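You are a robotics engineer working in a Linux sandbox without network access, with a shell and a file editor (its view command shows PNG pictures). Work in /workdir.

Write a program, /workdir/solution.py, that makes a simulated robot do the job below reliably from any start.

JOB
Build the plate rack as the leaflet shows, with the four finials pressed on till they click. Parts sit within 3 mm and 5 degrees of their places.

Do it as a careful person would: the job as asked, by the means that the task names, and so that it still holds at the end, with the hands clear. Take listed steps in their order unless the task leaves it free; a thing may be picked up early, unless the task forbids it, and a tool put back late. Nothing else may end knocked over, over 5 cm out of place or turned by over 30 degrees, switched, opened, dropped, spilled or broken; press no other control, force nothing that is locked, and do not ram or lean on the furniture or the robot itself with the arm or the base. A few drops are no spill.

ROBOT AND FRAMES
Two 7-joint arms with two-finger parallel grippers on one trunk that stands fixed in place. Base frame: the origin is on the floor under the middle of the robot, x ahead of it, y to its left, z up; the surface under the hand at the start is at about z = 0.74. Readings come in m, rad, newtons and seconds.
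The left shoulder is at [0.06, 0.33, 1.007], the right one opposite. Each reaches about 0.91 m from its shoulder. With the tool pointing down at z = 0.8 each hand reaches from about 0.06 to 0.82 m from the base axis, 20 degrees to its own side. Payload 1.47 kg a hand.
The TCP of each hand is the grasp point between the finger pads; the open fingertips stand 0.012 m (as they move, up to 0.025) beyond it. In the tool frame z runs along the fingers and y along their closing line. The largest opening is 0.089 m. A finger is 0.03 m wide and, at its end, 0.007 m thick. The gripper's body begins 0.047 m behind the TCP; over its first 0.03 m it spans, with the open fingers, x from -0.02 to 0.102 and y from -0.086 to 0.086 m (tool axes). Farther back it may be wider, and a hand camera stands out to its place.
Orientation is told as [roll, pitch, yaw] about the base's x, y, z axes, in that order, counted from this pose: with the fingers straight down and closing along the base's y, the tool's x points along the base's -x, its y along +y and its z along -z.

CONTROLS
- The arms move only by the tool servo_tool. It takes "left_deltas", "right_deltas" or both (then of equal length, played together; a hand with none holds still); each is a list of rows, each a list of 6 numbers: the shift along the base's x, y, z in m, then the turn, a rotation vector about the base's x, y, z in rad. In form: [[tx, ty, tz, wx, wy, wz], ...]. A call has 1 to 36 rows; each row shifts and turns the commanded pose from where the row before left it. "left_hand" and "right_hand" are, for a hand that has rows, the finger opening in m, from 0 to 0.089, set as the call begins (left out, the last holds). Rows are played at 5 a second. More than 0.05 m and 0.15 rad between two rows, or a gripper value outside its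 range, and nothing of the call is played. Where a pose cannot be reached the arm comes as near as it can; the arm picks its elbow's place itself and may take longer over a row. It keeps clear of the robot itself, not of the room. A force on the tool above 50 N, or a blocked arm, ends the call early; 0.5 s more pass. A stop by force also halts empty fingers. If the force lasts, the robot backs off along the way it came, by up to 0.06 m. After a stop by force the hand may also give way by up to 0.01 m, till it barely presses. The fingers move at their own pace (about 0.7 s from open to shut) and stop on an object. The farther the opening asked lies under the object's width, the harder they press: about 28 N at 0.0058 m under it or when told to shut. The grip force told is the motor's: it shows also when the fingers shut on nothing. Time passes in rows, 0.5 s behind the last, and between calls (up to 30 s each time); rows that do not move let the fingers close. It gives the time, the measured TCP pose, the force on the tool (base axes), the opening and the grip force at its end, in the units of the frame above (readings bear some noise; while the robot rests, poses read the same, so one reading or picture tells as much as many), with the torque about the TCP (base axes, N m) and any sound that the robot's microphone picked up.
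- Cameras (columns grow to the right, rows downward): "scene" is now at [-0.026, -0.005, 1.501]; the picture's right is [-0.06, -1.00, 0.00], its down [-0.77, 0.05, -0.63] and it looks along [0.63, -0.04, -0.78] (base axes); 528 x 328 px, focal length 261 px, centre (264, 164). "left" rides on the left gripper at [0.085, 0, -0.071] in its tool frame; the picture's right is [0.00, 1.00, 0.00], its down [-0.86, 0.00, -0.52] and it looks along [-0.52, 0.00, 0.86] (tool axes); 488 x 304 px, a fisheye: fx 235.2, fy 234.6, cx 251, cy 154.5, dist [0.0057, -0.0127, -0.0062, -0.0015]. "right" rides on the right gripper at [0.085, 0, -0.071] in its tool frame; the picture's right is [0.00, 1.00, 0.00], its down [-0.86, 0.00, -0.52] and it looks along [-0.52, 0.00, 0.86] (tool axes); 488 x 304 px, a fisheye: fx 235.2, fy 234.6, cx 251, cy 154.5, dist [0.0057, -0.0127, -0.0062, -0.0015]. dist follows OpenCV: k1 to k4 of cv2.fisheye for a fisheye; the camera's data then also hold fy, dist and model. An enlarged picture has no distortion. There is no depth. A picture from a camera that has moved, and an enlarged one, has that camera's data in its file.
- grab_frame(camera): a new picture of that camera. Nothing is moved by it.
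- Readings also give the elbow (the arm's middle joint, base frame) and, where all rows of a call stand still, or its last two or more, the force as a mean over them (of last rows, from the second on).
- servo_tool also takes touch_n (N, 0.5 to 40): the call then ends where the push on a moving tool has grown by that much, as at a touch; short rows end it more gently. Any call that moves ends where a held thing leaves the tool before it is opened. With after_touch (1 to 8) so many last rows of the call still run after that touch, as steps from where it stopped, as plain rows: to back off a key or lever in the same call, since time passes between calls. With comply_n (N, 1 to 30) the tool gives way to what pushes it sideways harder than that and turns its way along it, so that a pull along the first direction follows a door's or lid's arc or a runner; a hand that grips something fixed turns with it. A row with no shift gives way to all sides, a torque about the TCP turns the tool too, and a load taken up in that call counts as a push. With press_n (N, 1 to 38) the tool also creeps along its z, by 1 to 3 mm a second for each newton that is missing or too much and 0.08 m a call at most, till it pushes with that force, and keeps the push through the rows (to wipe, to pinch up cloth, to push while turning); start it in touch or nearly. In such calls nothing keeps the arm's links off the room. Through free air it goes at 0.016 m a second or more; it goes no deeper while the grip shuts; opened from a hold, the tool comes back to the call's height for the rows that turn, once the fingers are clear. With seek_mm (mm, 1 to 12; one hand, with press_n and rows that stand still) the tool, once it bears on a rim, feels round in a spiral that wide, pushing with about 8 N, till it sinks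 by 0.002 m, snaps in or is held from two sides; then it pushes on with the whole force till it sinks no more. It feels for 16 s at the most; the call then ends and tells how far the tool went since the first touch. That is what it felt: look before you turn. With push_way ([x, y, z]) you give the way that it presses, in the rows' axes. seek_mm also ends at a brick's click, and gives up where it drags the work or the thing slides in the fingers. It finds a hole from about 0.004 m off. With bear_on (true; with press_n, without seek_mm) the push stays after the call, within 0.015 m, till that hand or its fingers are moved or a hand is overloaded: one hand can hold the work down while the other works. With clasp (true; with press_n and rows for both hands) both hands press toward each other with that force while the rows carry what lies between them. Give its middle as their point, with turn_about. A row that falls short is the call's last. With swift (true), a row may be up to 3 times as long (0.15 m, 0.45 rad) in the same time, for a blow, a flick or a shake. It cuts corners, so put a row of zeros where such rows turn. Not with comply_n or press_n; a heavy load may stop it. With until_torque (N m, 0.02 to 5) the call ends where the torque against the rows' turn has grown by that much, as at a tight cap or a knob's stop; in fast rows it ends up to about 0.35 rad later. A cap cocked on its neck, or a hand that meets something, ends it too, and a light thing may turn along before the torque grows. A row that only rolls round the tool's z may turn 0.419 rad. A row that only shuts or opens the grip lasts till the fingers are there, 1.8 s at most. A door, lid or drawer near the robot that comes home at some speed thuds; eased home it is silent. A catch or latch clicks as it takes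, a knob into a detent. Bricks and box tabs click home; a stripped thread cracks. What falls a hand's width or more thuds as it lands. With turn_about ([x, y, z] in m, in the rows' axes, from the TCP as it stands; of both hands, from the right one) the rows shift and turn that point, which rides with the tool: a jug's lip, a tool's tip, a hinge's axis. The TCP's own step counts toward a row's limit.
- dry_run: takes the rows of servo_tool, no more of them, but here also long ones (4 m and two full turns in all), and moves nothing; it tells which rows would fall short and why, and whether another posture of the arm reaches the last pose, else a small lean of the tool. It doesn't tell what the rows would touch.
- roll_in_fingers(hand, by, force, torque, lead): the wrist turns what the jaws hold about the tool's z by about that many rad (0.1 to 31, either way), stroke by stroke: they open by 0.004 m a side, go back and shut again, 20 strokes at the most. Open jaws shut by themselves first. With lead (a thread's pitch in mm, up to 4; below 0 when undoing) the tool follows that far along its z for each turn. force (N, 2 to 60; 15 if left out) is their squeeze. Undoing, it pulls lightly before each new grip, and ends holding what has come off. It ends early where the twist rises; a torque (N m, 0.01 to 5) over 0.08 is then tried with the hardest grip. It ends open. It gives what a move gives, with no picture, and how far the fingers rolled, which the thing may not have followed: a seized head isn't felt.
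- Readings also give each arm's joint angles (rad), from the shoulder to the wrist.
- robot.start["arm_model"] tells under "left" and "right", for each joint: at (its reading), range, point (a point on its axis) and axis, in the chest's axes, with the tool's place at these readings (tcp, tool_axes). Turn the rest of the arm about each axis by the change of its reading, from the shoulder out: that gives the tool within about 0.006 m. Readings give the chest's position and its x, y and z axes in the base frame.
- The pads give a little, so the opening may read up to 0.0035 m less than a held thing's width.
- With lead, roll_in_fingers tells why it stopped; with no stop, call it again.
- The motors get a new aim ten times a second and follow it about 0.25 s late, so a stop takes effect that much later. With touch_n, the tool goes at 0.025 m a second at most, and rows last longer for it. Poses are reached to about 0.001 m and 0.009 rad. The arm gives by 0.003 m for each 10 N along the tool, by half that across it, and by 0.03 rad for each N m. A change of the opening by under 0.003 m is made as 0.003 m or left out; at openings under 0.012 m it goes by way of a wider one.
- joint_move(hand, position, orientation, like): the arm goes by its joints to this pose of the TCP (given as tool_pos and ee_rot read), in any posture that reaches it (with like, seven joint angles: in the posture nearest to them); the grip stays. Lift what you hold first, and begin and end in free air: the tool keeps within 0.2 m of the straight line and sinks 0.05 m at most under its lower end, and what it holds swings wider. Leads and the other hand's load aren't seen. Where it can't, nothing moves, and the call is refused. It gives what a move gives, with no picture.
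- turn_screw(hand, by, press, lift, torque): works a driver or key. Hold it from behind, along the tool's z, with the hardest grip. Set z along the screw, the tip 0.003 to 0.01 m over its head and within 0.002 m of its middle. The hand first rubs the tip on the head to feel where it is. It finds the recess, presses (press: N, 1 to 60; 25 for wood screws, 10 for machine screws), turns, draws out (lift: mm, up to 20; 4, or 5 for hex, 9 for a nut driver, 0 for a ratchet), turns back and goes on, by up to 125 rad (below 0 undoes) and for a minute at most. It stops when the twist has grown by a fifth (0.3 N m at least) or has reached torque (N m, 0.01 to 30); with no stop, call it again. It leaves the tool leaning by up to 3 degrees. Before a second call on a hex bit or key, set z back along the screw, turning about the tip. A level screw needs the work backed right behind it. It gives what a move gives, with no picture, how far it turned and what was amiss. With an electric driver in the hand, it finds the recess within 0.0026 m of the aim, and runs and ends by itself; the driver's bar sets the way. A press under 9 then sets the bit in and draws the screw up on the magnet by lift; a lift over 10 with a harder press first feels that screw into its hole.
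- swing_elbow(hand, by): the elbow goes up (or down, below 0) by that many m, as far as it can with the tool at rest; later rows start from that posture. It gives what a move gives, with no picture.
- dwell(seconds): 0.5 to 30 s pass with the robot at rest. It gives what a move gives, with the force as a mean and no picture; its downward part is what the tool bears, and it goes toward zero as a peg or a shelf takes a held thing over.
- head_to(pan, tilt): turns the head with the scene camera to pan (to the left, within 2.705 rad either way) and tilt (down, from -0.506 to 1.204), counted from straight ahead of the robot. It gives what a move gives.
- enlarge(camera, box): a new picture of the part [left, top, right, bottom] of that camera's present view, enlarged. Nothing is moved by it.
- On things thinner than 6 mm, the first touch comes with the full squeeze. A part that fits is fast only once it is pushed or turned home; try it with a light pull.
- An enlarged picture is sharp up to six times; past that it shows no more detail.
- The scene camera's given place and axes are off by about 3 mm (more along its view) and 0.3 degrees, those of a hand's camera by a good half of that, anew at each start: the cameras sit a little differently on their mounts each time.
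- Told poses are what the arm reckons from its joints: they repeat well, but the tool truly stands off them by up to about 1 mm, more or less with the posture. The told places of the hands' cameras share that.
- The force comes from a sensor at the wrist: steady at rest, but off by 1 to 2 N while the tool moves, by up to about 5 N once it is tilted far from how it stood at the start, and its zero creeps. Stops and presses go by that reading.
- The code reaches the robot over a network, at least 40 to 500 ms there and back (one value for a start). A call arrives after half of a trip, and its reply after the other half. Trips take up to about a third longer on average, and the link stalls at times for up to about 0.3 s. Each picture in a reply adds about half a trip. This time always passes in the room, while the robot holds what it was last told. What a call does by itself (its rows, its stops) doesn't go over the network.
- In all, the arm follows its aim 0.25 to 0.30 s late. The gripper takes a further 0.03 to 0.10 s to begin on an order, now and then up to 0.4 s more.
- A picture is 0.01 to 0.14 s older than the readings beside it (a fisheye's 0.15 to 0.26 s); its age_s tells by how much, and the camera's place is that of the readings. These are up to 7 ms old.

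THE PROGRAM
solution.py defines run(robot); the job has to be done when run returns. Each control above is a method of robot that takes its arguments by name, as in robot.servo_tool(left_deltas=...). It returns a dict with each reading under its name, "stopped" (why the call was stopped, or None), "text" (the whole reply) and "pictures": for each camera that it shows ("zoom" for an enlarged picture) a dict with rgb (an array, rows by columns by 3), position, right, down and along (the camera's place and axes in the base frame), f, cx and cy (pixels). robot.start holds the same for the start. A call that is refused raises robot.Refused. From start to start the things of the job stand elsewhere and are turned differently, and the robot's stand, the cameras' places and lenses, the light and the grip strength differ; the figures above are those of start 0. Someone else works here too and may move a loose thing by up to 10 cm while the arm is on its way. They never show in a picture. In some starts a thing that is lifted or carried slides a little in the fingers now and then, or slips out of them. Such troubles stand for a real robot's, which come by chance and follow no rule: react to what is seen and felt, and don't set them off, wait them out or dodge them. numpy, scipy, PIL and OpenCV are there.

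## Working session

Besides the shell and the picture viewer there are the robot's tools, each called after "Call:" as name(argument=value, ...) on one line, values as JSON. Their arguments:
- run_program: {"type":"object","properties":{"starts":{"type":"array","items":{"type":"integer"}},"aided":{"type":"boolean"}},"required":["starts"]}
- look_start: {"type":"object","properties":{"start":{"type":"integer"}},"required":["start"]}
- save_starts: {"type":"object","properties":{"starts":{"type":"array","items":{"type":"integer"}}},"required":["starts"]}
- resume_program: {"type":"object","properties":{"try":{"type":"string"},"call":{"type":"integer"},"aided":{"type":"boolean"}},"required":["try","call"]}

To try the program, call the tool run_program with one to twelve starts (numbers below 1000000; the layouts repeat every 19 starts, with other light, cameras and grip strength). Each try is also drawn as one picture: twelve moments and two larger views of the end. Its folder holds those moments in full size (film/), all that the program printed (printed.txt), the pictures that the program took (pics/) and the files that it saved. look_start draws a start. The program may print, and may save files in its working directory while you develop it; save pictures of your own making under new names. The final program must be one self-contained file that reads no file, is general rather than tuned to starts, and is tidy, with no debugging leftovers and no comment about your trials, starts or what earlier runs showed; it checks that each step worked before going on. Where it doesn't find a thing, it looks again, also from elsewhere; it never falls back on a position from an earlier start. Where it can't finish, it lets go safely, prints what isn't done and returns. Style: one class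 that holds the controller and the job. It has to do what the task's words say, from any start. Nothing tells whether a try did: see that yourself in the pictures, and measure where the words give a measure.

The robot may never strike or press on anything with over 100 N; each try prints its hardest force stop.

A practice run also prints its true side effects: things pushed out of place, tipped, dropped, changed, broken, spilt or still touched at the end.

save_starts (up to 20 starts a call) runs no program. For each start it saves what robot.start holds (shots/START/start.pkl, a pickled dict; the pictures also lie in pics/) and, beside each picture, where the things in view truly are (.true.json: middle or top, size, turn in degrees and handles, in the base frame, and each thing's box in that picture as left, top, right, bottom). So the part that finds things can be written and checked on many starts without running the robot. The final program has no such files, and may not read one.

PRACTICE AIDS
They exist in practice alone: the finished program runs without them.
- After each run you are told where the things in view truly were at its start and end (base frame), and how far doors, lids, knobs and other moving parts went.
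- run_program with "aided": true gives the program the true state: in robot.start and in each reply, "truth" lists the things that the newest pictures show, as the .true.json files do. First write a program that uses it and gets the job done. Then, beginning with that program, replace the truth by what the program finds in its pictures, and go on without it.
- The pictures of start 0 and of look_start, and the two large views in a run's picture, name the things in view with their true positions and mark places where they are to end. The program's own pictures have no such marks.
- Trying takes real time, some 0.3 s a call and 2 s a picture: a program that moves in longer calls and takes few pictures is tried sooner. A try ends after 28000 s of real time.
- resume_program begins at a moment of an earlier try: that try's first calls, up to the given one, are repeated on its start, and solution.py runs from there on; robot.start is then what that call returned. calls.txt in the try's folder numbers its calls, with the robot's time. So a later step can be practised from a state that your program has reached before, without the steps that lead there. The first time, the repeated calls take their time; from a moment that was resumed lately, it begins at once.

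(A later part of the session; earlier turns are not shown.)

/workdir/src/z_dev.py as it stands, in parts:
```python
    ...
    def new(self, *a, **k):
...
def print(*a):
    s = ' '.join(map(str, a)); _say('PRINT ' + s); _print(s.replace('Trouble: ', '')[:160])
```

```bash
cd /workdir; python3 - <<'E'
from PIL import Image
import glob
ims=[]
for r in (94,97):
    im=Image.open(f'runs/024_start{r}/film.png'); print(im.size)
    w,h=im.size
    ims.append(im.crop((0,int(h*0.56),w,h)))
W=Image.new('RGB',(ims[0].width,sum(i.height for i in ims)))
y=0
for i in ims: W.paste(i,(0,y)); y+=i.height
W.save('m.png')
E
for f in 021_start38 021_start47 022_start57 022_start59 022_start64 022_start70 024_start76 024_start97 019_start5; do grep -B14 "slipped out" runs/$f/trace.txt | grep -E "#[0-9]|pick|slipped" | grep -B2 "slipped" | sed -E "s/^ +//; s/0\.([0-9]{3})[0-9]/.\1/g; s/ +/ /g; s/ F\[.*\] o/ o/; s/ j\[.*\]//; s/PRINT Trouble: //; s/out of the fingers.//; s/stopped|STOP//" | cut -c1-62 | tr '\n' ' ' | sed 's/-- /\n/g'; echo; done
```

```text
(1280, 1000)
(1280, 1000)


#286 l n5 [.606 .278 .912 h-5.5 t20.2] o.012  #287 l n13 [.735 .123 1.0173 h-26.3 t20.0] o0.0  10 (left hand a dowel slipped  
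#649 l n5 [.367 .532 .904 h125.0 t37.1] o.012  #650 l n28 [.568 .222 1.0245 h38.4 t37.0] o0.0  16 (left hand) a dowel slipped  
#868 l n1 [.363 .539 .871 h101.8 t20.1] o.012  #869 l n5 [.363 .538 .907 h101.8 t20.1] o0.0  5 (left hand): t a dowel slipped  
#1174 l n1 [.461 -.185 .768 h-133.6 t-16.1] o.012  #1175 l n5 [.461 -.184 .804 h-133.6 t-16.1] o0.0  5 (left hand a dowel slipped  
#209 r n5 [.406 -.430 .804 h14.2 t0.1] o.028  #210 r n20 [.473 -.210 .940 h51.4 t0.2] o0.0  11 (right hand): a rail slipped  #1077 r n18 [.600 -.122 1.0098 h-82.9 t-0.2] o.028  #1078 r n17 [.248 -.560 1.0498 h-28.5 t0.1] o0.0  16 (right ha a strip slipped  
#212 r n5 [.696 -.082 .816 h-0.8 t0.1] o.016  #213 r n28 [.663 -.074 .950 h8.2 t-0.1] o0.0  6 (right hand):  a rail slipped  
#925 r n3 [.666 -.479 .785 h0.1 t0.3] o.027  #926 r n11 T2.5 [.666 -.480 .765 h0.1 t0.4] o.008  10 (rightto a strip slipped  
#125 l n11 [.557 -.068 .932 h-37.3 t20.0] o.012 left hand out  #126 l n21 [.301 .453 1.0309 h17.3 t3.7] o0.0  16 (left hand): a post slipped  
#1117 r n3 [.428 .083 .809 h47.9 t0.2] o.024  #1118 r n13 [.525 -.014 .944 h35.0 t0.2] o0.0  8 (right hand): a finial slipped  
#774 l n16 [.315 .544 .896 h-39.9 t28.8] o.012  #775 l n12 T2.5 [.314 .545 .880 h-39.8 t28.8] o0.0  4 (left ha a dowel slipped  
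```

View /workdir/m.png

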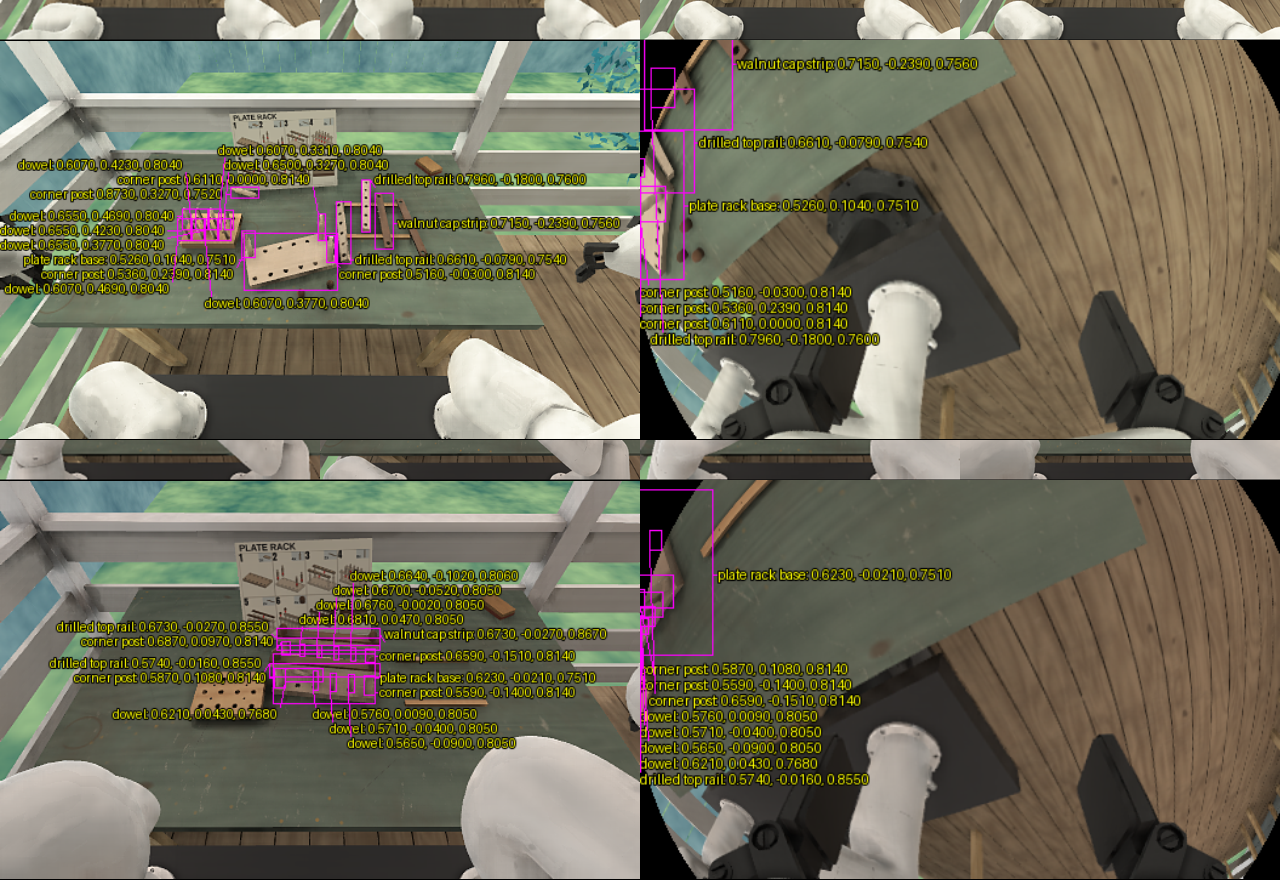

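```bash
cd /workdir; grep -E "drag |settle finial|things base" runs/024_start92/trace.txt | tail -16 | sed -E "s/^ +//; s/0\.([0-9]{3})[0-9]/.\1/g" | cut -c1-110; n=$(grep -n "drag finial" runs/024_start92/trace.txt | head -1 | cut -d: -f1); sed -n $((n)),$((n+7))p runs/024_start92/trace.txt | sed -E "s/^ +/ /; s/0\.([0-9]{4})/.\1/g; s/ +/ /g; s/ j\[.*\]//" | cut -c1-120; grep -l " drag " runs/*/trace.txt; grep -B3 "settle finial" runs/024_start92/trace.txt | grep -o "ov[0-9]*" | tail -2
```

```text
settle finial@[.504 .300 .751 h158.1 t-85.6] t=2354
drag finial@[.504 .300 .753 h158.1 t-85.6] t=2354
settle finial@[.504 .300 .751 h157.6 t-83.9] t=2417
drag finial@[.504 .300 .753 h157.6 t-83.9] t=2417
settle finial@[.504 .300 .750 h156.7 t-84.5] t=2480
drag finial@[.504 .300 .753 h156.7 t-84.5] t=2480
settle finial@[.504 .301 .750 h157.1 t-83.1] t=2603
drag finial@[.504 .301 .753 h157.1 t-83.1] t=2603
things base@[.551 .122 .740 y91.0 l0.0] holder@[.658 .398 .740 y-90.3 l0.0]
settle finial@[.502 .302 .749 y-11.7 l86.0] t=2678
drag finial@[.502 .302 .751 y-11.7 l86.0] t=2678
things base@[.551 .122 .740 y91.0 l0.0] holder@[.658 .398 .740 y-90.3 l0.0]
things base@[.551 .122 .740 y91.0 l0.0] holder@[.658 .398 .740 y-90.3 l0.0]
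things base@[.551 .122 .740 y91.0 l0.0] holder@[.658 .398 .740 y-90.3 l0.0]
things base@[.551 .122 .740 y91.0 l0.0] holder@[.658 .398 .740 y-90.3 l0.0]
things base@[.551 .122 .740 y91.0 l0.0] holder@[.658 .398 .740 y-90.3 l0.0]
 drag finial@[.5063 .2934 .7534 h170.8 t-85.4] t=1611
 #993 r n26 [.2512 -.5596 1.0496 h-28.7 t0.0] F[0.3 0.5 0.2] o.0338 
 #994 l n26 [.5217 .2838 .8089 h-112.5 t34.6] F[ 1. 0.7 -1.3] o0.0 
 #995 l n3 [.5203 .2846 .8111 h-112.5 t34.4] F[ 1.2 0.6 -1. ] o0.0 
 #996 l n12 T5.0 [.5210 .2839 .7888 h-112.6 t34.4] F[ 0.7 -0.1 1.7] o0.0 
 #997 l n29 T12.0 [.3899 .3369 .7883 h-112.5 t34.3] F[ 1.3 0.9 -1. ] o0.0 
 #998 l n8 [.3906 .3368 .8482 h-112.5 t34.3] F[ 1. 0.6 -1.1] o0.0 
 =True
runs/019_start1/trace.txt
runs/019_start4/trace.txt
runs/019_start9/trace.txt
runs/021_start38/trace.txt
runs/024_start92/trace.txt
runs/024_start94/trace.txt
runs/024_start97/trace.txt
ov584
ov585
```

```bash
cd /workdir; ls; wc -l src/*.py; cat build.py; cat rep.py
```

```text
build.py
data
dcol.py
dd.py
depth.py
dpl.py
drop.py
dshow.py
dst.py
dst2.py
dstat.py
dv.py
dv2.py
e1.py
e2.py
e3.py
e4.py
ed1.py
ed2.py
ed3.py
ed4.py
ed5.py
ed6.py
ed7.py
ed8.py
ed9.py
ev.sh
forces.py
hv.py
inject.py
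inject2.py
kin.py
l1.txt
l2.txt
lib0.py
m.png
m0.png
m1.png
m2.png
mkres.py
mock.py
mock2.py
mont.py
o0.png
o9.png
pics
pre.sh
probe1.py
rep.py
runs
seg.sh
shots
show.py
sol_off.py
solution.py
src
src_bak_ctx5
src_bak_ctx6
src_bak_ctx7
start0
t1.py
t2.py
t3.py
t4.py
t5.py
t6.py
t7.py
t8.py
tr.sh
vt.py
   483 src/a_head.py
   193 src/b_ctrl.py
   191 src/c_fit.py
   268 src/d_find.py
   221 src/d_stray.py
   288 src/e_plan.py
   616 src/f_job.py
    98 src/z_dev.py
  2358 total
import sys
s=''.join(open(f'src/{n}.py').read() for n in ('a_head','b_ctrl','c_fit','d_find','d_stray','e_plan','f_job'))
if len(sys.argv)>1:
    s+="\n_TRACE='survey calibrate make_room choose_site slide_base pick set_down shift_aside put_away dig_out drag align insert add_part recover check_part check_seat tamp press_home sway_of find_seated finish straighten settle inspect scout hunt find_stray'.split()\n"+open('src/z_dev.py').read()
    for f in sys.argv[2:]: s+=open(f).read()
open('solution.py','w').write(s)
compile(s,'solution.py','exec')
def rep(f,*pairs):
    p=f'/workdir/src/{f}.py'; s=open(p).read()
    for a,b in zip(pairs[::2],pairs[1::2]):
        assert s.count(a)==1,(f,s.count(a),a)
        s=s.replace(a,b)
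    open(p,'w').write(s)
def cut(f,start,end,new):
    p=f'/workdir/src/{f}.py'; s=open(p).read()
    a=s.index(start); b=s.index(end,a+1) if end else len(s)
    open(p,'w').write(s[:a]+new+s[b:])
```

```bash
cd /workdir; cat src/a_head.py src/b_ctrl.py
```

```text
"""Builds the plate rack: posts, rails, dowels, cap strips and finials, in the leaflet's order.

The head camera finds the parts. Their outlines are then fitted in close pictures, before each
grasp, in the hand and against the rack. Every step is felt, checked, and repeated if it failed.
Lengths are in metres. A pose is a 4x4 matrix in the robot's base frame; a part's own frame has
its origin in the middle of its underside, z up and x along its length.
"""
import contextlib
import itertools
from types import SimpleNamespace

import cv2
import numpy as np
from scipy.spatial.transform import Rotation

TABLE = 0.74
UP = np.array([0.0, 0.0, 1.0])
SIDE = {'left': 1, 'right': -1}
SHOULDER = {hand: np.array([0.06, 0.33 * side, 1.007]) for hand, side in SIDE.items()}
TOOL_AT_REST = np.diag([-1.0, 1.0, -1.0])
JOINTS_AT_REST = [-0.9, -0.6, 0.0, 2.35, 0.0, 1.4, -0.4]
# Above this height over the table nothing stands, not even a dowel on top of the rack.
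HEADROOM = 0.27

# Boards: length, width, thickness, then their holes and the holes' chamfer.
BORE = 0.0067
PITCHES = (-0.125, -0.075, -0.025, 0.025, 0.075, 0.125)
ROWS = (-0.05, 0.05)
BOARDS = {
    'base': ((0.29, 0.144, 0.022), list(itertools.product(PITCHES, ROWS)), 0.002),
    'rail': ((0.29, 0.028, 0.016), [(x, 0.0) for x in PITCHES], 0.0015),
    'strip': ((0.29, 0.028, 0.008), [(-0.125, 0.0), (0.125, 0.0)], 0.0015),
    'holder': ((0.19, 0.15, 0.026), [], 0.0),
    'batten': ((0.226, 0.016, 0.012), [], 0.0),
    'leaflet': ((0.44, 0.01, 0.31), [], 0.0),
}
# Turned parts: radius and height along the profile, from the foot up.
TURNED = {kind: np.array(profile) / 1000 for kind, profile in {
    'dowel': [(4.85, 0), (6.35, 1.5), (6.35, 113.5), (4.85, 115)],
    'post': [(4.85, 0), (6.35, 1.5), (6.35, 14), (12, 14), (12, 33), (9.35, 38), (11.2, 56.5),
             (9.35, 75), (12, 80), (12, 99), (6.35, 99), (6.35, 130.5), (4.85, 132)],
    'finial': [(11.2, 0), (11.2, 10), (12.3, 14.5), (11.5, 21), (7.4, 27), (0.5, 30)],
}.items()}
# The same as stacks of cylinders (radius, from, to), for clearance and for what hides what.
STACKS = {
    'dowel': [(0.00635, 0.0, 0.115)],
    'post': [(0.00635, 0.0, 0.132), (0.012, 0.014, 0.033), (0.01, 0.033, 0.08),
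             (0.012, 0.08, 0.099)],
    'finial': [(0.011, 0.0, 0.022), (0.0075, 0.022, 0.027)],
}
WIDTH = {'post': 0.0127, 'dowel': 0.0127, 'finial': 0.0246, 'rail': 0.028, 'strip': 0.028}
REVERSIBLE = ('dowel', 'rail', 'strip')
# Where a turned part can be gripped from the side: height, width, cost, angles to its axis.
SIDE_GRIPS = {
    'dowel': [(level, 0.0127, cost, (0.8, 1.1, 1.3, 1.57)) for level, cost in
              ((0.095, 0.0), (0.07, 0.1), (0.045, 0.2))],
    'post': [(0.116, 0.0127, 0.0, (0.8, 1.1, 1.3, 1.57)), (0.086, 0.024, 0.2, (1.1, 1.3, 1.57)),
             (0.022, 0.024, 0.4, (1.57, 2.0))],
    'finial': [(0.0145, 0.0246, 0.0, (1.15, 1.57, 2.0))],
}

COLOUR = {'base': 'wood', 'post': 'wood', 'rail': 'wood', 'dowel': 'wood', 'strip': 'walnut',
          'finial': 'walnut', 'holder': 'orange', 'batten': 'orange', 'leaflet': 'paper'}
TOW_OPENING = 0.043

# Where each part belongs, in the base's frame, in the leaflet's order.
SLOTS = {
    'post': [(x, y, 0.008) for x in (-0.125, 0.125) for y in ROWS],
    'rail': [(0.0, y, 0.107) for y in ROWS],
    'dowel': [(x, y, 0.008) for x in PITCHES[1:-1] for y in ROWS],
    'strip': [(0.0, y, 0.123) for y in ROWS],
    'finial': [(x, y, 0.131) for x in (-0.125, 0.125) for y in ROWS],
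}
# How far above its place a part first meets the rack.
ENTRY = {'post': 0.014, 'rail': 0.033, 'dowel': 0.115, 'strip': 0.017, 'finial': 0.009}
# Where the pegs wait, in the holder's frame.
POCKETS = [(kind, (x, y, z)) for kind, y, z in
           (('dowel', -0.048, 0.006), ('dowel', 0.0, 0.006), ('post', 0.048, 0.012))
           for x in (0.069, 0.023, -0.023, -0.069)]

# How far a camera may sit from its told place (shift, turn): as mounted, and once measured.
MOUNT_DOUBT = {'scene': np.array([3, 3, 6, 5, 5, 5]) / 1000,
               'left': np.array([2, 2, 3, 3, 3, 3]) / 1000,
               'right': np.array([2, 2, 3, 3, 3, 3]) / 1000}
MOUNT_PLAY = {camera: np.array([0.6, 0.6, 0.6, 1, 1, 1]) / 1000 for camera in MOUNT_DOUBT}
FIXED = 1e-5
# Doubts about a hold: its slide and swing, the rack's shift, and the share of outline to be found.
SURE_HOLD = (0.0015, 0.025, 0.0015, 0.5)
SHOWN_HOLD = (0.0015, 0.06, 0.0015, 0.65)
SLID_HOLD = (0.006, 0.15, 0.006, 0.5)
KNOWN_HOLDS = [(0.0003, 0.001, shift, 0.0) for shift in (0.0015, 0.006)]

# The map of the table: rows along x, columns along y.
CELL = 0.002
MAP_X, MAP_Y = np.arange(0.15, 1.1, CELL), np.arange(-0.8, 0.8, CELL)


def turn(vector):
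    """Rotation matrix of a rotation vector."""
    return Rotation.from_rotvec(vector).as_matrix()


def pose(position=(0, 0, 0), rotation=None):
    matrix = np.eye(4)
    matrix[:3, 3] = position
    if rotation is not None:
        matrix[:3, :3] = rotation
    return matrix


def squared(frame):
    """The pose with rounding errors taken out of its axes."""
    return pose(frame[:3, 3], Rotation.from_matrix(frame[:3, :3]).as_matrix())


def upright(position, yaw=0.0):
    return pose(position, turn(yaw * UP))


def inverse(frame):
    return np.linalg.inv(frame)


def apply(frame, points):
    return np.asarray(points) @ frame[:3, :3].T + frame[:3, 3]


def twist(step):
    """The pose given by six numbers: a shift and a rotation vector."""
    return pose(step[:3], turn(step[3:]))


def untwist(frame):
    return np.r_[frame[:3, 3], Rotation.from_matrix(frame[:3, :3]).as_rotvec()]


def yaw_of(frame):
    return np.arctan2(frame[1, 0], frame[0, 0])


def lean_of(frame):
    return np.arccos(np.clip(frame[2, 2], -1, 1))


def roll_of(frame):
    return wrap(np.arctan2(frame[2, 1], frame[2, 2]), np.pi)


def wrap(angle, period=2 * np.pi):
    return (angle + period / 2) % period - period / 2


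def length(vectors):
    return np.linalg.norm(vectors, axis=-1)


def unit(vectors):
    return vectors / length(vectors)[..., None]


def spread(start, stop, step):
    """Evenly spaced values about a step apart, half a step in from both ends."""
    count = max(1, round(abs(stop - start) / step))
    return start + (stop - start) * (np.arange(count) + 0.5) / count


def apart(first, second):
    """How much two poses differ; a radian counts as a tenth of a metre."""
    return length(untwist(inverse(first) @ second) * (1, 1, 1, 0.1, 0.1, 0.1))


def raised(frame, height):
    return pose(height * UP) @ frame


def off_kilter(thing):
    """Whether a part lies on its side or leans far."""
    return abs(roll_of(thing.pose)) > 1.15 if thing.kind in BOARDS else lean_of(thing.pose) > 0.3


def thing_at(kind, frame, state='loose'):
    """A thing in the model, with the extra room that it needs and the drag that it has shown."""
    return SimpleNamespace(kind=kind, pose=frame, state=state, slot=None, margin=0.0, drag=30.0)


def tool_axes(heading, tilt=0.0):
    """Fingers down and leaning by tilt toward the heading, on whose side the camera rides."""
    return turn(heading * UP) @ turn([0, -tilt, 0]) @ np.diag([1.0, -1.0, -1.0])


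def heading_of(tool):
    return np.arctan2(tool[0, 1], -tool[1, 1])


def between(start, goal, pace):
    """Tool poses from start to goal, turning the way that keeps the wrist within its range."""
    headings = heading_of(start), heading_of(goal)
    first, last = (turn(-h * UP) @ end[:3, :3] for h, end in zip(headings, (start, goal)))
    tilt = Rotation.from_matrix(last @ first.T).as_rotvec()
    swing, shift = headings[1] - headings[0], goal[:3, 3] - start[:3, 3]
    count = int(np.ceil(max(length(shift) / pace, (abs(swing) + length(tilt)) / 0.13, 1)))
    return [pose(start[:3, 3] + share * shift,
                 turn((headings[0] + share * swing) * UP) @ turn(share * tilt) @ first)
            for share in np.arange(1, count + 1) / count]


def fingertip(opening):
    """How far the fingertips stand beyond the grasp point."""
    return np.interp(opening, (0, 0.013, 0.028, 0.04, 0.06, 0.089),
                     (0.0243, 0.0252, 0.0252, 0.0243, 0.0212, 0.0122))


def hand_solids(tool, opening):
    """The fingers in three steps each, the gripper's body and knuckles, its plug and its camera."""
    tip, gap, knuckle = fingertip(opening), opening / 2, 0.052 + 0.44 * opening
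    steps = (0.007, tip - 0.009, tip), (0.012, tip - 0.04, tip - 0.009), (0.02, -0.047, tip - 0.04)
    spans = [((-0.015, 0.015), (side * gap, side * (gap + thick)), (back, front))
             for thick, back, front in steps for side in (1, -1)]
    spans += [((-0.024, 0.024), (-0.052, 0.052), (-0.08, -0.047)),
              ((-0.008, 0.008), (-knuckle, knuckle), (-0.077, -0.038)),
              ((-0.038, 0.038), (-0.052, 0.052), (-0.25, -0.08)),
              ((-0.057, -0.03), (-0.016, 0.016), (-0.117, -0.082)),
              ((0.03, 0.104), (-0.016, 0.016), (-0.125, -0.06))]
    return [(tool @ pose(np.mean(span, 1)), np.ptp(span, axis=1) / 2, False) for span in spans]


def wrist_of(hand, tool):
    """Where the arm's wrist is, which stands off the tool's axis on the shoulder's side."""
    axis = tool[:3, 2]
    outward = unit((tool[:3, 3] - 0.247 * axis - SHOULDER[hand]) * (1, 1, 0)) + 0.2 * UP
    return tool[:3, 3] - 0.247 * axis - 0.076 * unit(outward - (outward @ axis) * axis)


def stretch(hand, tool):
    """How far the wrist is from the shoulder; the arm is straight at 0.649."""
    axis = tool[:3, 2]
    arm = tool[:3, 3] - 0.247 * axis - SHOULDER[hand]
    return np.hypot(arm @ axis, length(arm - (arm @ axis) * axis) - 0.076)


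def bearing(hand, frame):
    away = frame[:3, 3] - SHOULDER[hand]
    return np.arctan2(away[1], away[0])


def reachable(hand, tool):
    """Whether the arm takes the tool there, clear of the trunk and of the other arm at rest."""
    if not (0.2 < stretch(hand, tool) < 0.636 and tool[2, 2] < -0.1 and abs(heading_of(tool)) < 2.6
            and abs(heading_of(tool) - bearing(hand, tool)) < 2.0):
        return False
    wrist = wrist_of(hand, tool)
    return (SIDE[hand] * tool[1, 3] > 0.05 - 0.7 * tool[0, 3]
            and (wrist[0] > 0.17 or SIDE[hand] * wrist[1] > 0.45))


def grips(kind):
    """Ways to hold a part: the tool's pose in its frame, the width held, and how unhandy it is.

    The usual ones come from above; the others are for parts that lie on their sides.
    """
    def hold(axes, point, cost, across=0.0, width=WIDTH[kind], usual=False):
        return SimpleNamespace(pose=pose(point - axes @ (across, 0, fingertip(width)), axes),
                               width=width, cost=cost + (not usual), usual=usual)

    if kind in BOARDS:
        thick = BOARDS[kind][0][2]
        ways = [(tilt, along, 1.5 * tilt + 3 * abs(along + 0.03) + 6 * max(abs(along) - 0.06, 0))
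                for tilt in (0, 0.25, 0.45) for along in np.arange(-0.12, 0.121, 0.015)]
        levels = {'rail': ((0.003, 0),), 'strip': ((-0.002, 0), (0.001, 0.15))}[kind]
        return ([hold(tool_axes(0, tilt), (along, 0, level + 0.012 * np.sin(tilt)), cost + extra,
                      usual=-0.1 < along < 0.08) for tilt, along, cost in ways for level, extra in levels]
                + [hold(turn([-np.pi / 2, 0, 0]) @ tool_axes(0, tilt), (along, 0.012 * np.sin(tilt), thick / 2),
                        cost, width=thick) for tilt, along, cost in ways])
    if kind == 'finial':
        above = [hold(tool_axes(0, tilt), (0.007 * np.sin(tilt), 0, 0.0145 - 0.007 * np.cos(tilt)),
                      tilt, -0.007 * tilt, usual=True) for tilt in (0, 0.2, 0.4, 0.6, 0.8)]
    else:
        level, across = {'post': (0.111, -0.005), 'dowel': (0.106, -0.007)}[kind]
        above = [hold(tool_axes(0, tilt), (0, 0, level), abs(tilt - 0.35), across, usual=True)
                 for tilt in (0.35, 0.5, 0.65, 0.2)]
    radius = TURNED[kind][:, 0].max()
    return above + [hold(tool_axes(0, side * tilt), (side * (radius - air - 0.015 * abs(np.cos(tilt))), 0, level),
                         cost + 150 * air + 0.3 * abs(tilt - 1.1) + 0.2 * (side < 0), width=width)
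                    for level, width, cost, tilts in SIDE_GRIPS[kind] for tilt in tilts
                    for side in (1, -1) for air in (0.0005, 0.002)]


def twins(kind, frame, heading):
    """The poses at which a part looks just the same; one of them faces the heading."""
    if kind in BOARDS:
        spins = (0, np.pi)
    else:
        toward = frame[:3, :3].T @ (turn(heading * UP)[:, 0] if abs(frame[2, 2]) > 0.95 else -UP)
        spins = np.arctan2(toward[1], toward[0]) + np.arange(16) * np.pi / 8
    spun = [frame @ upright((0, 0, 0), spin) for spin in spins]
    return spun + [twin @ flip_of(kind) for twin in spun if kind in REVERSIBLE and frame[2, 2] < 0.8]


def skin(solid, step):
    """Points all over a solid's surface."""
    frame, half, is_round = solid
    axes = [np.linspace(-h, h, 2 + int(2 * h / step)) for h in half]
    if is_round:
        return apply(frame, [(half[0] * np.cos(a), half[0] * np.sin(a), z)
                             for a in np.arange(8) * np.pi / 4 for z in axes[2]])
    grid = np.stack(np.meshgrid(*axes), -1).reshape(-1, 3)
    return apply(frame, grid[(abs(grid) > half - 1e-9).any(1)])


def solids(kind, frame):
    """A part as boxes and cylinders: (pose of the middle, half sizes, is it round)."""
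    if kind in BOARDS:
        half = np.array(BOARDS[kind][0]) / 2
        return [(frame @ pose(half * UP), half, False)]
    return [(frame @ pose((low + high) / 2 * UP), np.array([r, r, (high - low) / 2]), True)
            for r, low, high in STACKS[kind]]


def middle_of(kind):
    """The middle of a part, in its own frame."""
    return UP * (BOARDS[kind][0][2] if kind in BOARDS else TURNED[kind][-1, 1]) / 2


def half_length(kind):
    return BOARDS[kind][0][0] / 2 if kind in BOARDS else middle_of(kind)[2]


def axis_of(part):
    return part.pose[:3, 0 if part.kind in BOARDS else 2]


def centre_of(thing):
    return apply(thing.pose, middle_of(thing.kind))


def about_middle(kind, rotation):
    """Turns a part about its own middle."""
    return pose(middle_of(kind), rotation) @ pose(-middle_of(kind))


def flip_of(kind):
    return about_middle(kind, turn([np.pi, 0, 0]))


def lowest(kind, frame):
    """The height of a part's lowest point."""
    if kind in BOARDS:
        return corners(solids(kind, frame)[0])[:, 2].min()
    return frame[2, 3] + (TURNED[kind] @ (-np.sin(lean_of(frame)), frame[2, 2])).min()


def corners(solid):
    frame, half, is_round = solid
    if is_round:
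        ring = [(np.cos(a), np.sin(a)) for a in np.arange(8) * np.pi / 4]
    else:
        ring = [(1, 1), (1, -1), (-1, -1), (-1, 1)]
    return apply(frame, half * [(x, y, z) for x, y in ring for z in (-1, 1)])


def distance(points, solid):
    """Signed distance of points from a solid."""
    frame, half, is_round = solid
    local = (points - frame[:3, 3]) @ frame[:3, :3]
    over = abs(local) - half
    if is_round:
        over = np.stack([length(local[..., :2]) - half[0], over[..., 2]], -1)
    return length(np.maximum(over, 0)) + np.minimum(over.max(-1), 0)


def crossing(points, eye, solid, grow=0.0):
    """The share of the way from each point to the eye at which it leaves a solid, or zero."""
    frame, half, is_round = solid
    half = half + grow
    start = (points - frame[:3, 3]) @ frame[:3, :3]
    ray = (eye - points) @ frame[:3, :3] + 1e-12
    ends = np.stack([(-half - start) / ray, (half - start) / ray])
    enter, leave = ends.min(0).max(-1), ends.max(0).min(-1)
    if is_round:
        square = (ray[..., :2] ** 2).sum(-1)
        middle = -(start[..., :2] * ray[..., :2]).sum(-1) / square
        chord = middle ** 2 - ((start[..., :2] ** 2).sum(-1) - half[0] ** 2) / square
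        chord = np.sign(chord) * np.sqrt(abs(chord))
        enter, leave = np.maximum(enter, middle - chord), np.minimum(leave, middle + chord)
    return leave * ((leave > enter) & (enter < 1) & (leave > 0))


def hidden(points, eye, solid, grow):
    """Which points the solid, grown by that much, hides from the eye."""
    return crossing(points, eye, solid, grow) * length(eye - points) > 3 * max(grow, 0)


def turned_outline(profile, eye, step):
    """Points and tangents of the silhouette of a profile turned about z."""
    run = np.diff(np.r_[[(0, profile[0, 1])], profile, [(0, profile[-1, 1])]], axis=0)
    off_axis, bearing = length(eye[:2]), np.arctan2(eye[1], eye[0])
    points, tangents = [], []
    for k, (r, z) in enumerate(profile):
        angle = spread(0, 2 * np.pi, step / r)
        facing = [rise * (off_axis * np.cos(angle - bearing) - r) - out * (eye[2] - z) > 0
                  for out, rise in run[k:k + 2]]
        convex = run[k, 0] * run[k + 1, 1] > run[k, 1] * run[k + 1, 0]
        for a in angle[(facing[0] != facing[1]) & convex]:
            points.append((r * np.cos(a), r * np.sin(a), z))
            tangents.append((-np.sin(a), np.cos(a), 0))
        out, rise = run[k + 1]
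        if rise > step and abs(r + out / rise * (eye[2] - z)) < off_axis:
            limb = np.arccos((r + out / rise * (eye[2] - z)) / off_axis)
            for a in (bearing - limb, bearing + limb):
                radial = np.array([np.cos(a), np.sin(a), 0])
                for share in spread(0, 1, step / rise):
                    points.append((r + share * out) * radial + (z + share * rise) * UP)
                    tangents.append((out * radial + rise * UP) / np.hypot(out, rise))
    return points, tangents


def board_outline(kind, eye, step):
    """Points and tangents of a board's visible edges and of the rims of its holes."""
    size, holes, chamfer = BOARDS[kind]
    half = np.array(size) / 2
    from_middle = eye - half * UP
    points, tangents = [], []
    for axis, signs in itertools.product(range(3), itertools.product((-1, 1), repeat=2)):
        across = [k for k in range(3) if k != axis]
        if (from_middle[across] * signs > half[across]).any():
            for along in spread(-half[axis], half[axis], 2 * step):
                points.append(np.insert(half[across] * signs, axis, along) + half * UP)
                tangents.append(np.eye(3)[axis])
    face = np.sign(from_middle[2])
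    for hole, a in itertools.product(holes, spread(0, 2 * np.pi, min(step / BORE, 0.5))):
        radial = np.array([np.cos(a), np.sin(a), 0])
        sight = from_middle - (*hole, face * half[2])
        if sight @ radial < face * sight[2]:
            rim = BORE * radial + face * (half[2] - chamfer) * UP
        else:
            rim = (BORE + chamfer) * radial + face * half[2] * UP
        points.append(rim + (*hole, half[2]))
        tangents.append((-radial[1], radial[0], 0))
    return points, tangents


def outline(kind, frame, eye, step):
    """Where a part at that pose shows edges to the eye: points and tangents."""
    eye = apply(inverse(frame), eye)
    if kind in BOARDS:
        points, tangents = board_outline(kind, eye, step)
    else:
        points, tangents = turned_outline(TURNED[kind], eye, step)
    return (apply(frame, np.reshape(points, (-1, 3))),
            np.reshape(tangents, (-1, 3)) @ frame[:3, :3].T)


def cell_of(points):
    """The rows and columns of the table's map at which points lie."""
    cells = np.round((points[..., :2] - (MAP_X[0], MAP_Y[0])) / CELL).astype(int)
    return np.clip(cells[..., 0], 0, len(MAP_X) - 1), np.clip(cells[..., 1], 0, len(MAP_Y) - 1)


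def project(view, points):
    """Pixels of points in an undistorted picture, and their depths."""
    local = (points - view.pose[:3, 3]) @ view.pose[:3, :3]
    depth = np.maximum(local[..., 2], 1e-3)
    return view.f * local[..., :2] / depth[..., None] + view.centre, depth


def pixel_motion(view, points, frame):
    """How the points' pixels move with a small twist of a frame that carries them: N x 2 x 6."""
    local = (points - view.pose[:3, 3]) @ view.pose[:3, :3]
    axes = view.pose[:3, :3].T
    slope = axes[:2] - local[:, :2, None] / local[:, 2, None, None] * axes[2]
    slope = slope @ frame[:3, :3] * (view.f / local[:, 2, None, None])
    lever = apply(inverse(frame), points)
    return np.concatenate([slope, np.cross(lever[:, None], slope)], 2)


def sample(image, pixels):
    pixels = pixels.astype(np.float32)
    return cv2.remap(image, pixels[..., 0], pixels[..., 1], cv2.INTER_LINEAR,
                     borderMode=cv2.BORDER_REPLICATE)


def blur(image, sigma):
    return cv2.GaussianBlur(image, (0, 0), sigma)


class RackBuilder:
    """Drives both arms and the cameras, keeps a model of the table, and does the job."""

    def __init__(self, robot):
        self.robot = robot
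        self.troubles = (RuntimeError, ValueError, robot.Refused)
        self.now = dict(robot.start)
        self.lens = dict(robot.start['pictures'])
        self.aim = {hand: self.tool(hand) for hand in SIDE}
        self.eye = {hand: inverse(self.tool(hand)) @ self.told_pose(self.lens[hand]) for hand in SIDE}
        self.mount = {camera: np.zeros(6) for camera in MOUNT_DOUBT}
        self.palette = {}
        self.random = np.random.default_rng(0)
        self.table = TABLE
        self.table_edge = 0.0
        self.table_top = None
        self.bare = None
        self.top = None
        self.last_seen = {}
        self.lost = set()
        self.unrest = 0.0
        self.shunned = []
        self.skins = {}
        self.site = None
        self.things = []
        self.base = None
        self.held = None
        self.clicked = False
        self.working = None

    # ------------------------------------------------------------------ moving

    def call(self, control, **arguments):
        reply = getattr(self.robot, control)(**arguments)
        self.now.update(reply)
        self.clicked |= any(sound in reply['text'] for sound in ('snap', 'click'))
        return reply

    def tool(self, hand):
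        """The measured pose of a hand's grasp point."""
        axes = Rotation.from_euler('xyz', self.now[hand + '_ee_rot']).as_matrix() @ TOOL_AT_REST
        return pose(self.now[hand + '_tool_pos'], axes)

    def opening(self, hand):
        return self.now[hand + '_opening']

    def force(self, hand):
        return np.array(self.now[hand + '_ft_force'])

    def move(self, hand, *legs, grip=None, rest=0, **options):
        """Plays legs of (goal, step length). Returns why it stopped early, if it did."""
        path = [self.aim[hand]]
        for goal, pace in legs:
            path += between(path[-1], goal, pace)
        path += [path[-1]] * rest
        if grip is not None:
            options[hand + '_hand'] = float(grip)
        for first in range(0, len(path) - 1, 36):
            poses = path[first:first + 37]
            rows = [[*(b[:3, 3] - a[:3, 3]), *untwist(pose((0, 0, 0), b[:3, :3] @ a[:3, :3].T))[3:]]
                    for a, b in zip(poses, poses[1:])]
            reply = self.call('servo_tool', **{hand + '_deltas': np.array(rows).tolist()}, **options)
            self.aim[hand] = poses[-1].copy()
            if reply['stopped']:
                self.stop_on(hand, poses)
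            self.carry(hand)
            if reply['stopped']:
                return reply['stopped']
        return None

    def stop_on(self, hand, poses):
        """Takes the place where the tool was stopped on its way as the commanded pose."""
        tool = self.tool(hand)
        way = [step for a, b in zip(poses, poses[1:]) for step in between(a, b, 0.0003)]
        nearest = min(way, key=lambda step: apart(tool, step))
        self.aim[hand] = nearest if length(nearest[:3, 3] - tool[:3, 3]) < 0.003 else tool

    def carry(self, hand):
        """Keeps a held part with its hand in the model, and notices when it is gone."""
        if self.held is None or self.held.hand != hand:
            return
        self.held.pose = self.tool(hand) @ self.held.grip
        if self.opening(hand) < self.held.width / 2 or 'left the tool' in str(self.now['stopped']):
            part, self.held = self.held, None
            self.forget(part)
            raise RuntimeError(f'a {part.kind} slipped out of the fingers')

    def glide(self, hand, *goals, pace=0.04, grip=None):
        """Moves through free air, comes to rest, and checks that the tool got there."""
        for _ in range(3):
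            stopped = self.move(hand, *[(goal, pace) for goal in goals], grip=grip, rest=2)
            if stopped and 'left the tool' not in stopped:
                raise RuntimeError(f'the {hand} arm was stopped: {stopped}')
            miss = untwist(inverse(goals[-1]) @ self.tool(hand))
            if length(miss[:3]) < 0.0016 and length(miss[3:]) < 0.015:
                return
            if not stopped:
                goals = goals[-1:]
            self.aim[hand] = self.tool(hand)
        self.shunned.append((hand, goals[-1]))
        raise RuntimeError(f'the {hand} hand did not reach its place')

    def feel(self, hand, *legs, force=4.0):
        """Moves until the tool is pushed back with that force. Returns the way still to go."""
        self.move(hand, *legs, touch_n=force)
        return length(legs[-1][0][:3, 3] - self.tool(hand)[:3, 3])

    def set_grip(self, hand, opening):
        self.move(hand, grip=opening, rest=1)
        if opening > 0 and abs(self.opening(hand) - opening) > 0.003:
            self.move(hand, rest=3)

    def let_go(self, hand, opening):
        part, self.held = self.held, None
        part.state = 'loose'
        self.set_grip(hand, opening)

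    @staticmethod
    def rest_pose(hand):
        return pose((0.25, 0.56 * SIDE[hand], 1.05), tool_axes(0.5 * SIDE[hand]))

    def unfold(self, hand):
        """Swings an arm to its side, elbow up and camera outward, if the robot finds a way."""
        for shift in (0, 0, 0), (0.1, 0, 0.08), (0.05, 0.1 * SIDE[hand], 0.15):
            rest = pose(shift) @ self.rest_pose(hand)
            angles = Rotation.from_matrix(rest[:3, :3] @ TOOL_AT_REST).as_euler('xyz')
            with contextlib.suppress(self.robot.Refused):
                self.call('joint_move', hand=hand, position=rest[:3, 3].tolist(),
                          orientation=angles.tolist(), like=JOINTS_AT_REST)
                break
        self.aim[hand] = self.tool(hand)
        self.carry(hand)

    def is_wound(self, hand):
        """Whether the upper arm has rolled far, as it does in time over many moves."""
        return abs(self.now[hand + '_joint angles'][2]) > 1.0

    def use(self, hand):
        """Gives the table to one hand, or to none. An idle or wound arm goes to its side."""
        last = self.working
        if last is not None and (last != hand or (self.held is None and self.is_wound(last))):
            rest = self.rest_pose(last)
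            self.move(last, *[(step, 0.04) for step in self.route(last, rest)], rest=2)
            if self.is_wound(last) or apart(self.tool(last), rest) > 0.01:
                self.unfold(last)
        self.working = hand

    # ------------------------------------------------------------------ taking pictures

    @staticmethod
    def told_pose(picture):
        axes = np.array([picture['right'], picture['down'], picture['along']], float).T
        return squared(pose(picture['position'], axes))

    def hand_screens(self, camera):
        """The parts of the robot that can stand in a camera's way."""
        screens = []
        for hand in SIDE:
            tool = self.tool(hand)
            own = hand_solids(tool, self.opening(hand))
            wrist, elbow = wrist_of(hand, tool), np.array(self.now[hand + '_elbow'])
            wrist_ball = (tool @ pose(-0.25 * UP), np.array([0.06, 0.06, 0.06]), True)
            axes = Rotation.align_vectors([elbow - wrist], [UP])[0].as_matrix()
            forearm = (pose((wrist + elbow) / 2, axes),
                       np.array([0.08, 0.08, length(elbow - wrist) / 2 + 0.05]), True)
            knuckles = [(tool @ pose((0, s * (0.025 + self.opening(hand) / 2), -0.035)),
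                         np.array([0.02, 0.022, 0.025]), False) for s in (1, -1)]
            screens += knuckles + (own[:8] if camera == hand else own + [wrist_ball, forearm])
        return screens

    def look(self, camera, points):
        """An enlarged picture that takes in these points."""
        lens = self.lens[camera]
        size = np.array(lens['rgb'].shape[1::-1])
        eye = self.tool(camera) @ self.eye[camera] if camera in SIDE else self.told_pose(lens)
        local = apply(inverse(eye), points)
        off_axis = length(local[:, :2]) + 1e-9
        if camera in SIDE:
            scale, shape = np.arctan2(off_axis, local[:, 2]) / off_axis, np.ones(2)
        else:
            scale, shape = 1 / local[:, 2], size / size[1]
        pixels = np.clip(lens['f'] * local[:, :2] * scale[:, None] + (lens['cx'], lens['cy']), 0, size)
        half = shape * np.clip((np.ptp(pixels, axis=0) / shape).max() / 2 + 5, 32, size[1] / 2)
        middle = np.clip((pixels.min(0) + pixels.max(0)) / 2, half, size - half)
        box = np.round(np.r_[middle - half, middle + half]).astype(int).tolist()
        return self.view_of(camera, self.robot.enlarge(camera=camera, box=box)['pictures']['zoom'])

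    def look_at(self, camera, things, margin=0.01):
        points = np.concatenate([corners((frame, half + margin, is_round)) for thing in things
                                 for frame, half, is_round in solids(thing.kind, thing.pose)])
        return self.look(camera, points)
```

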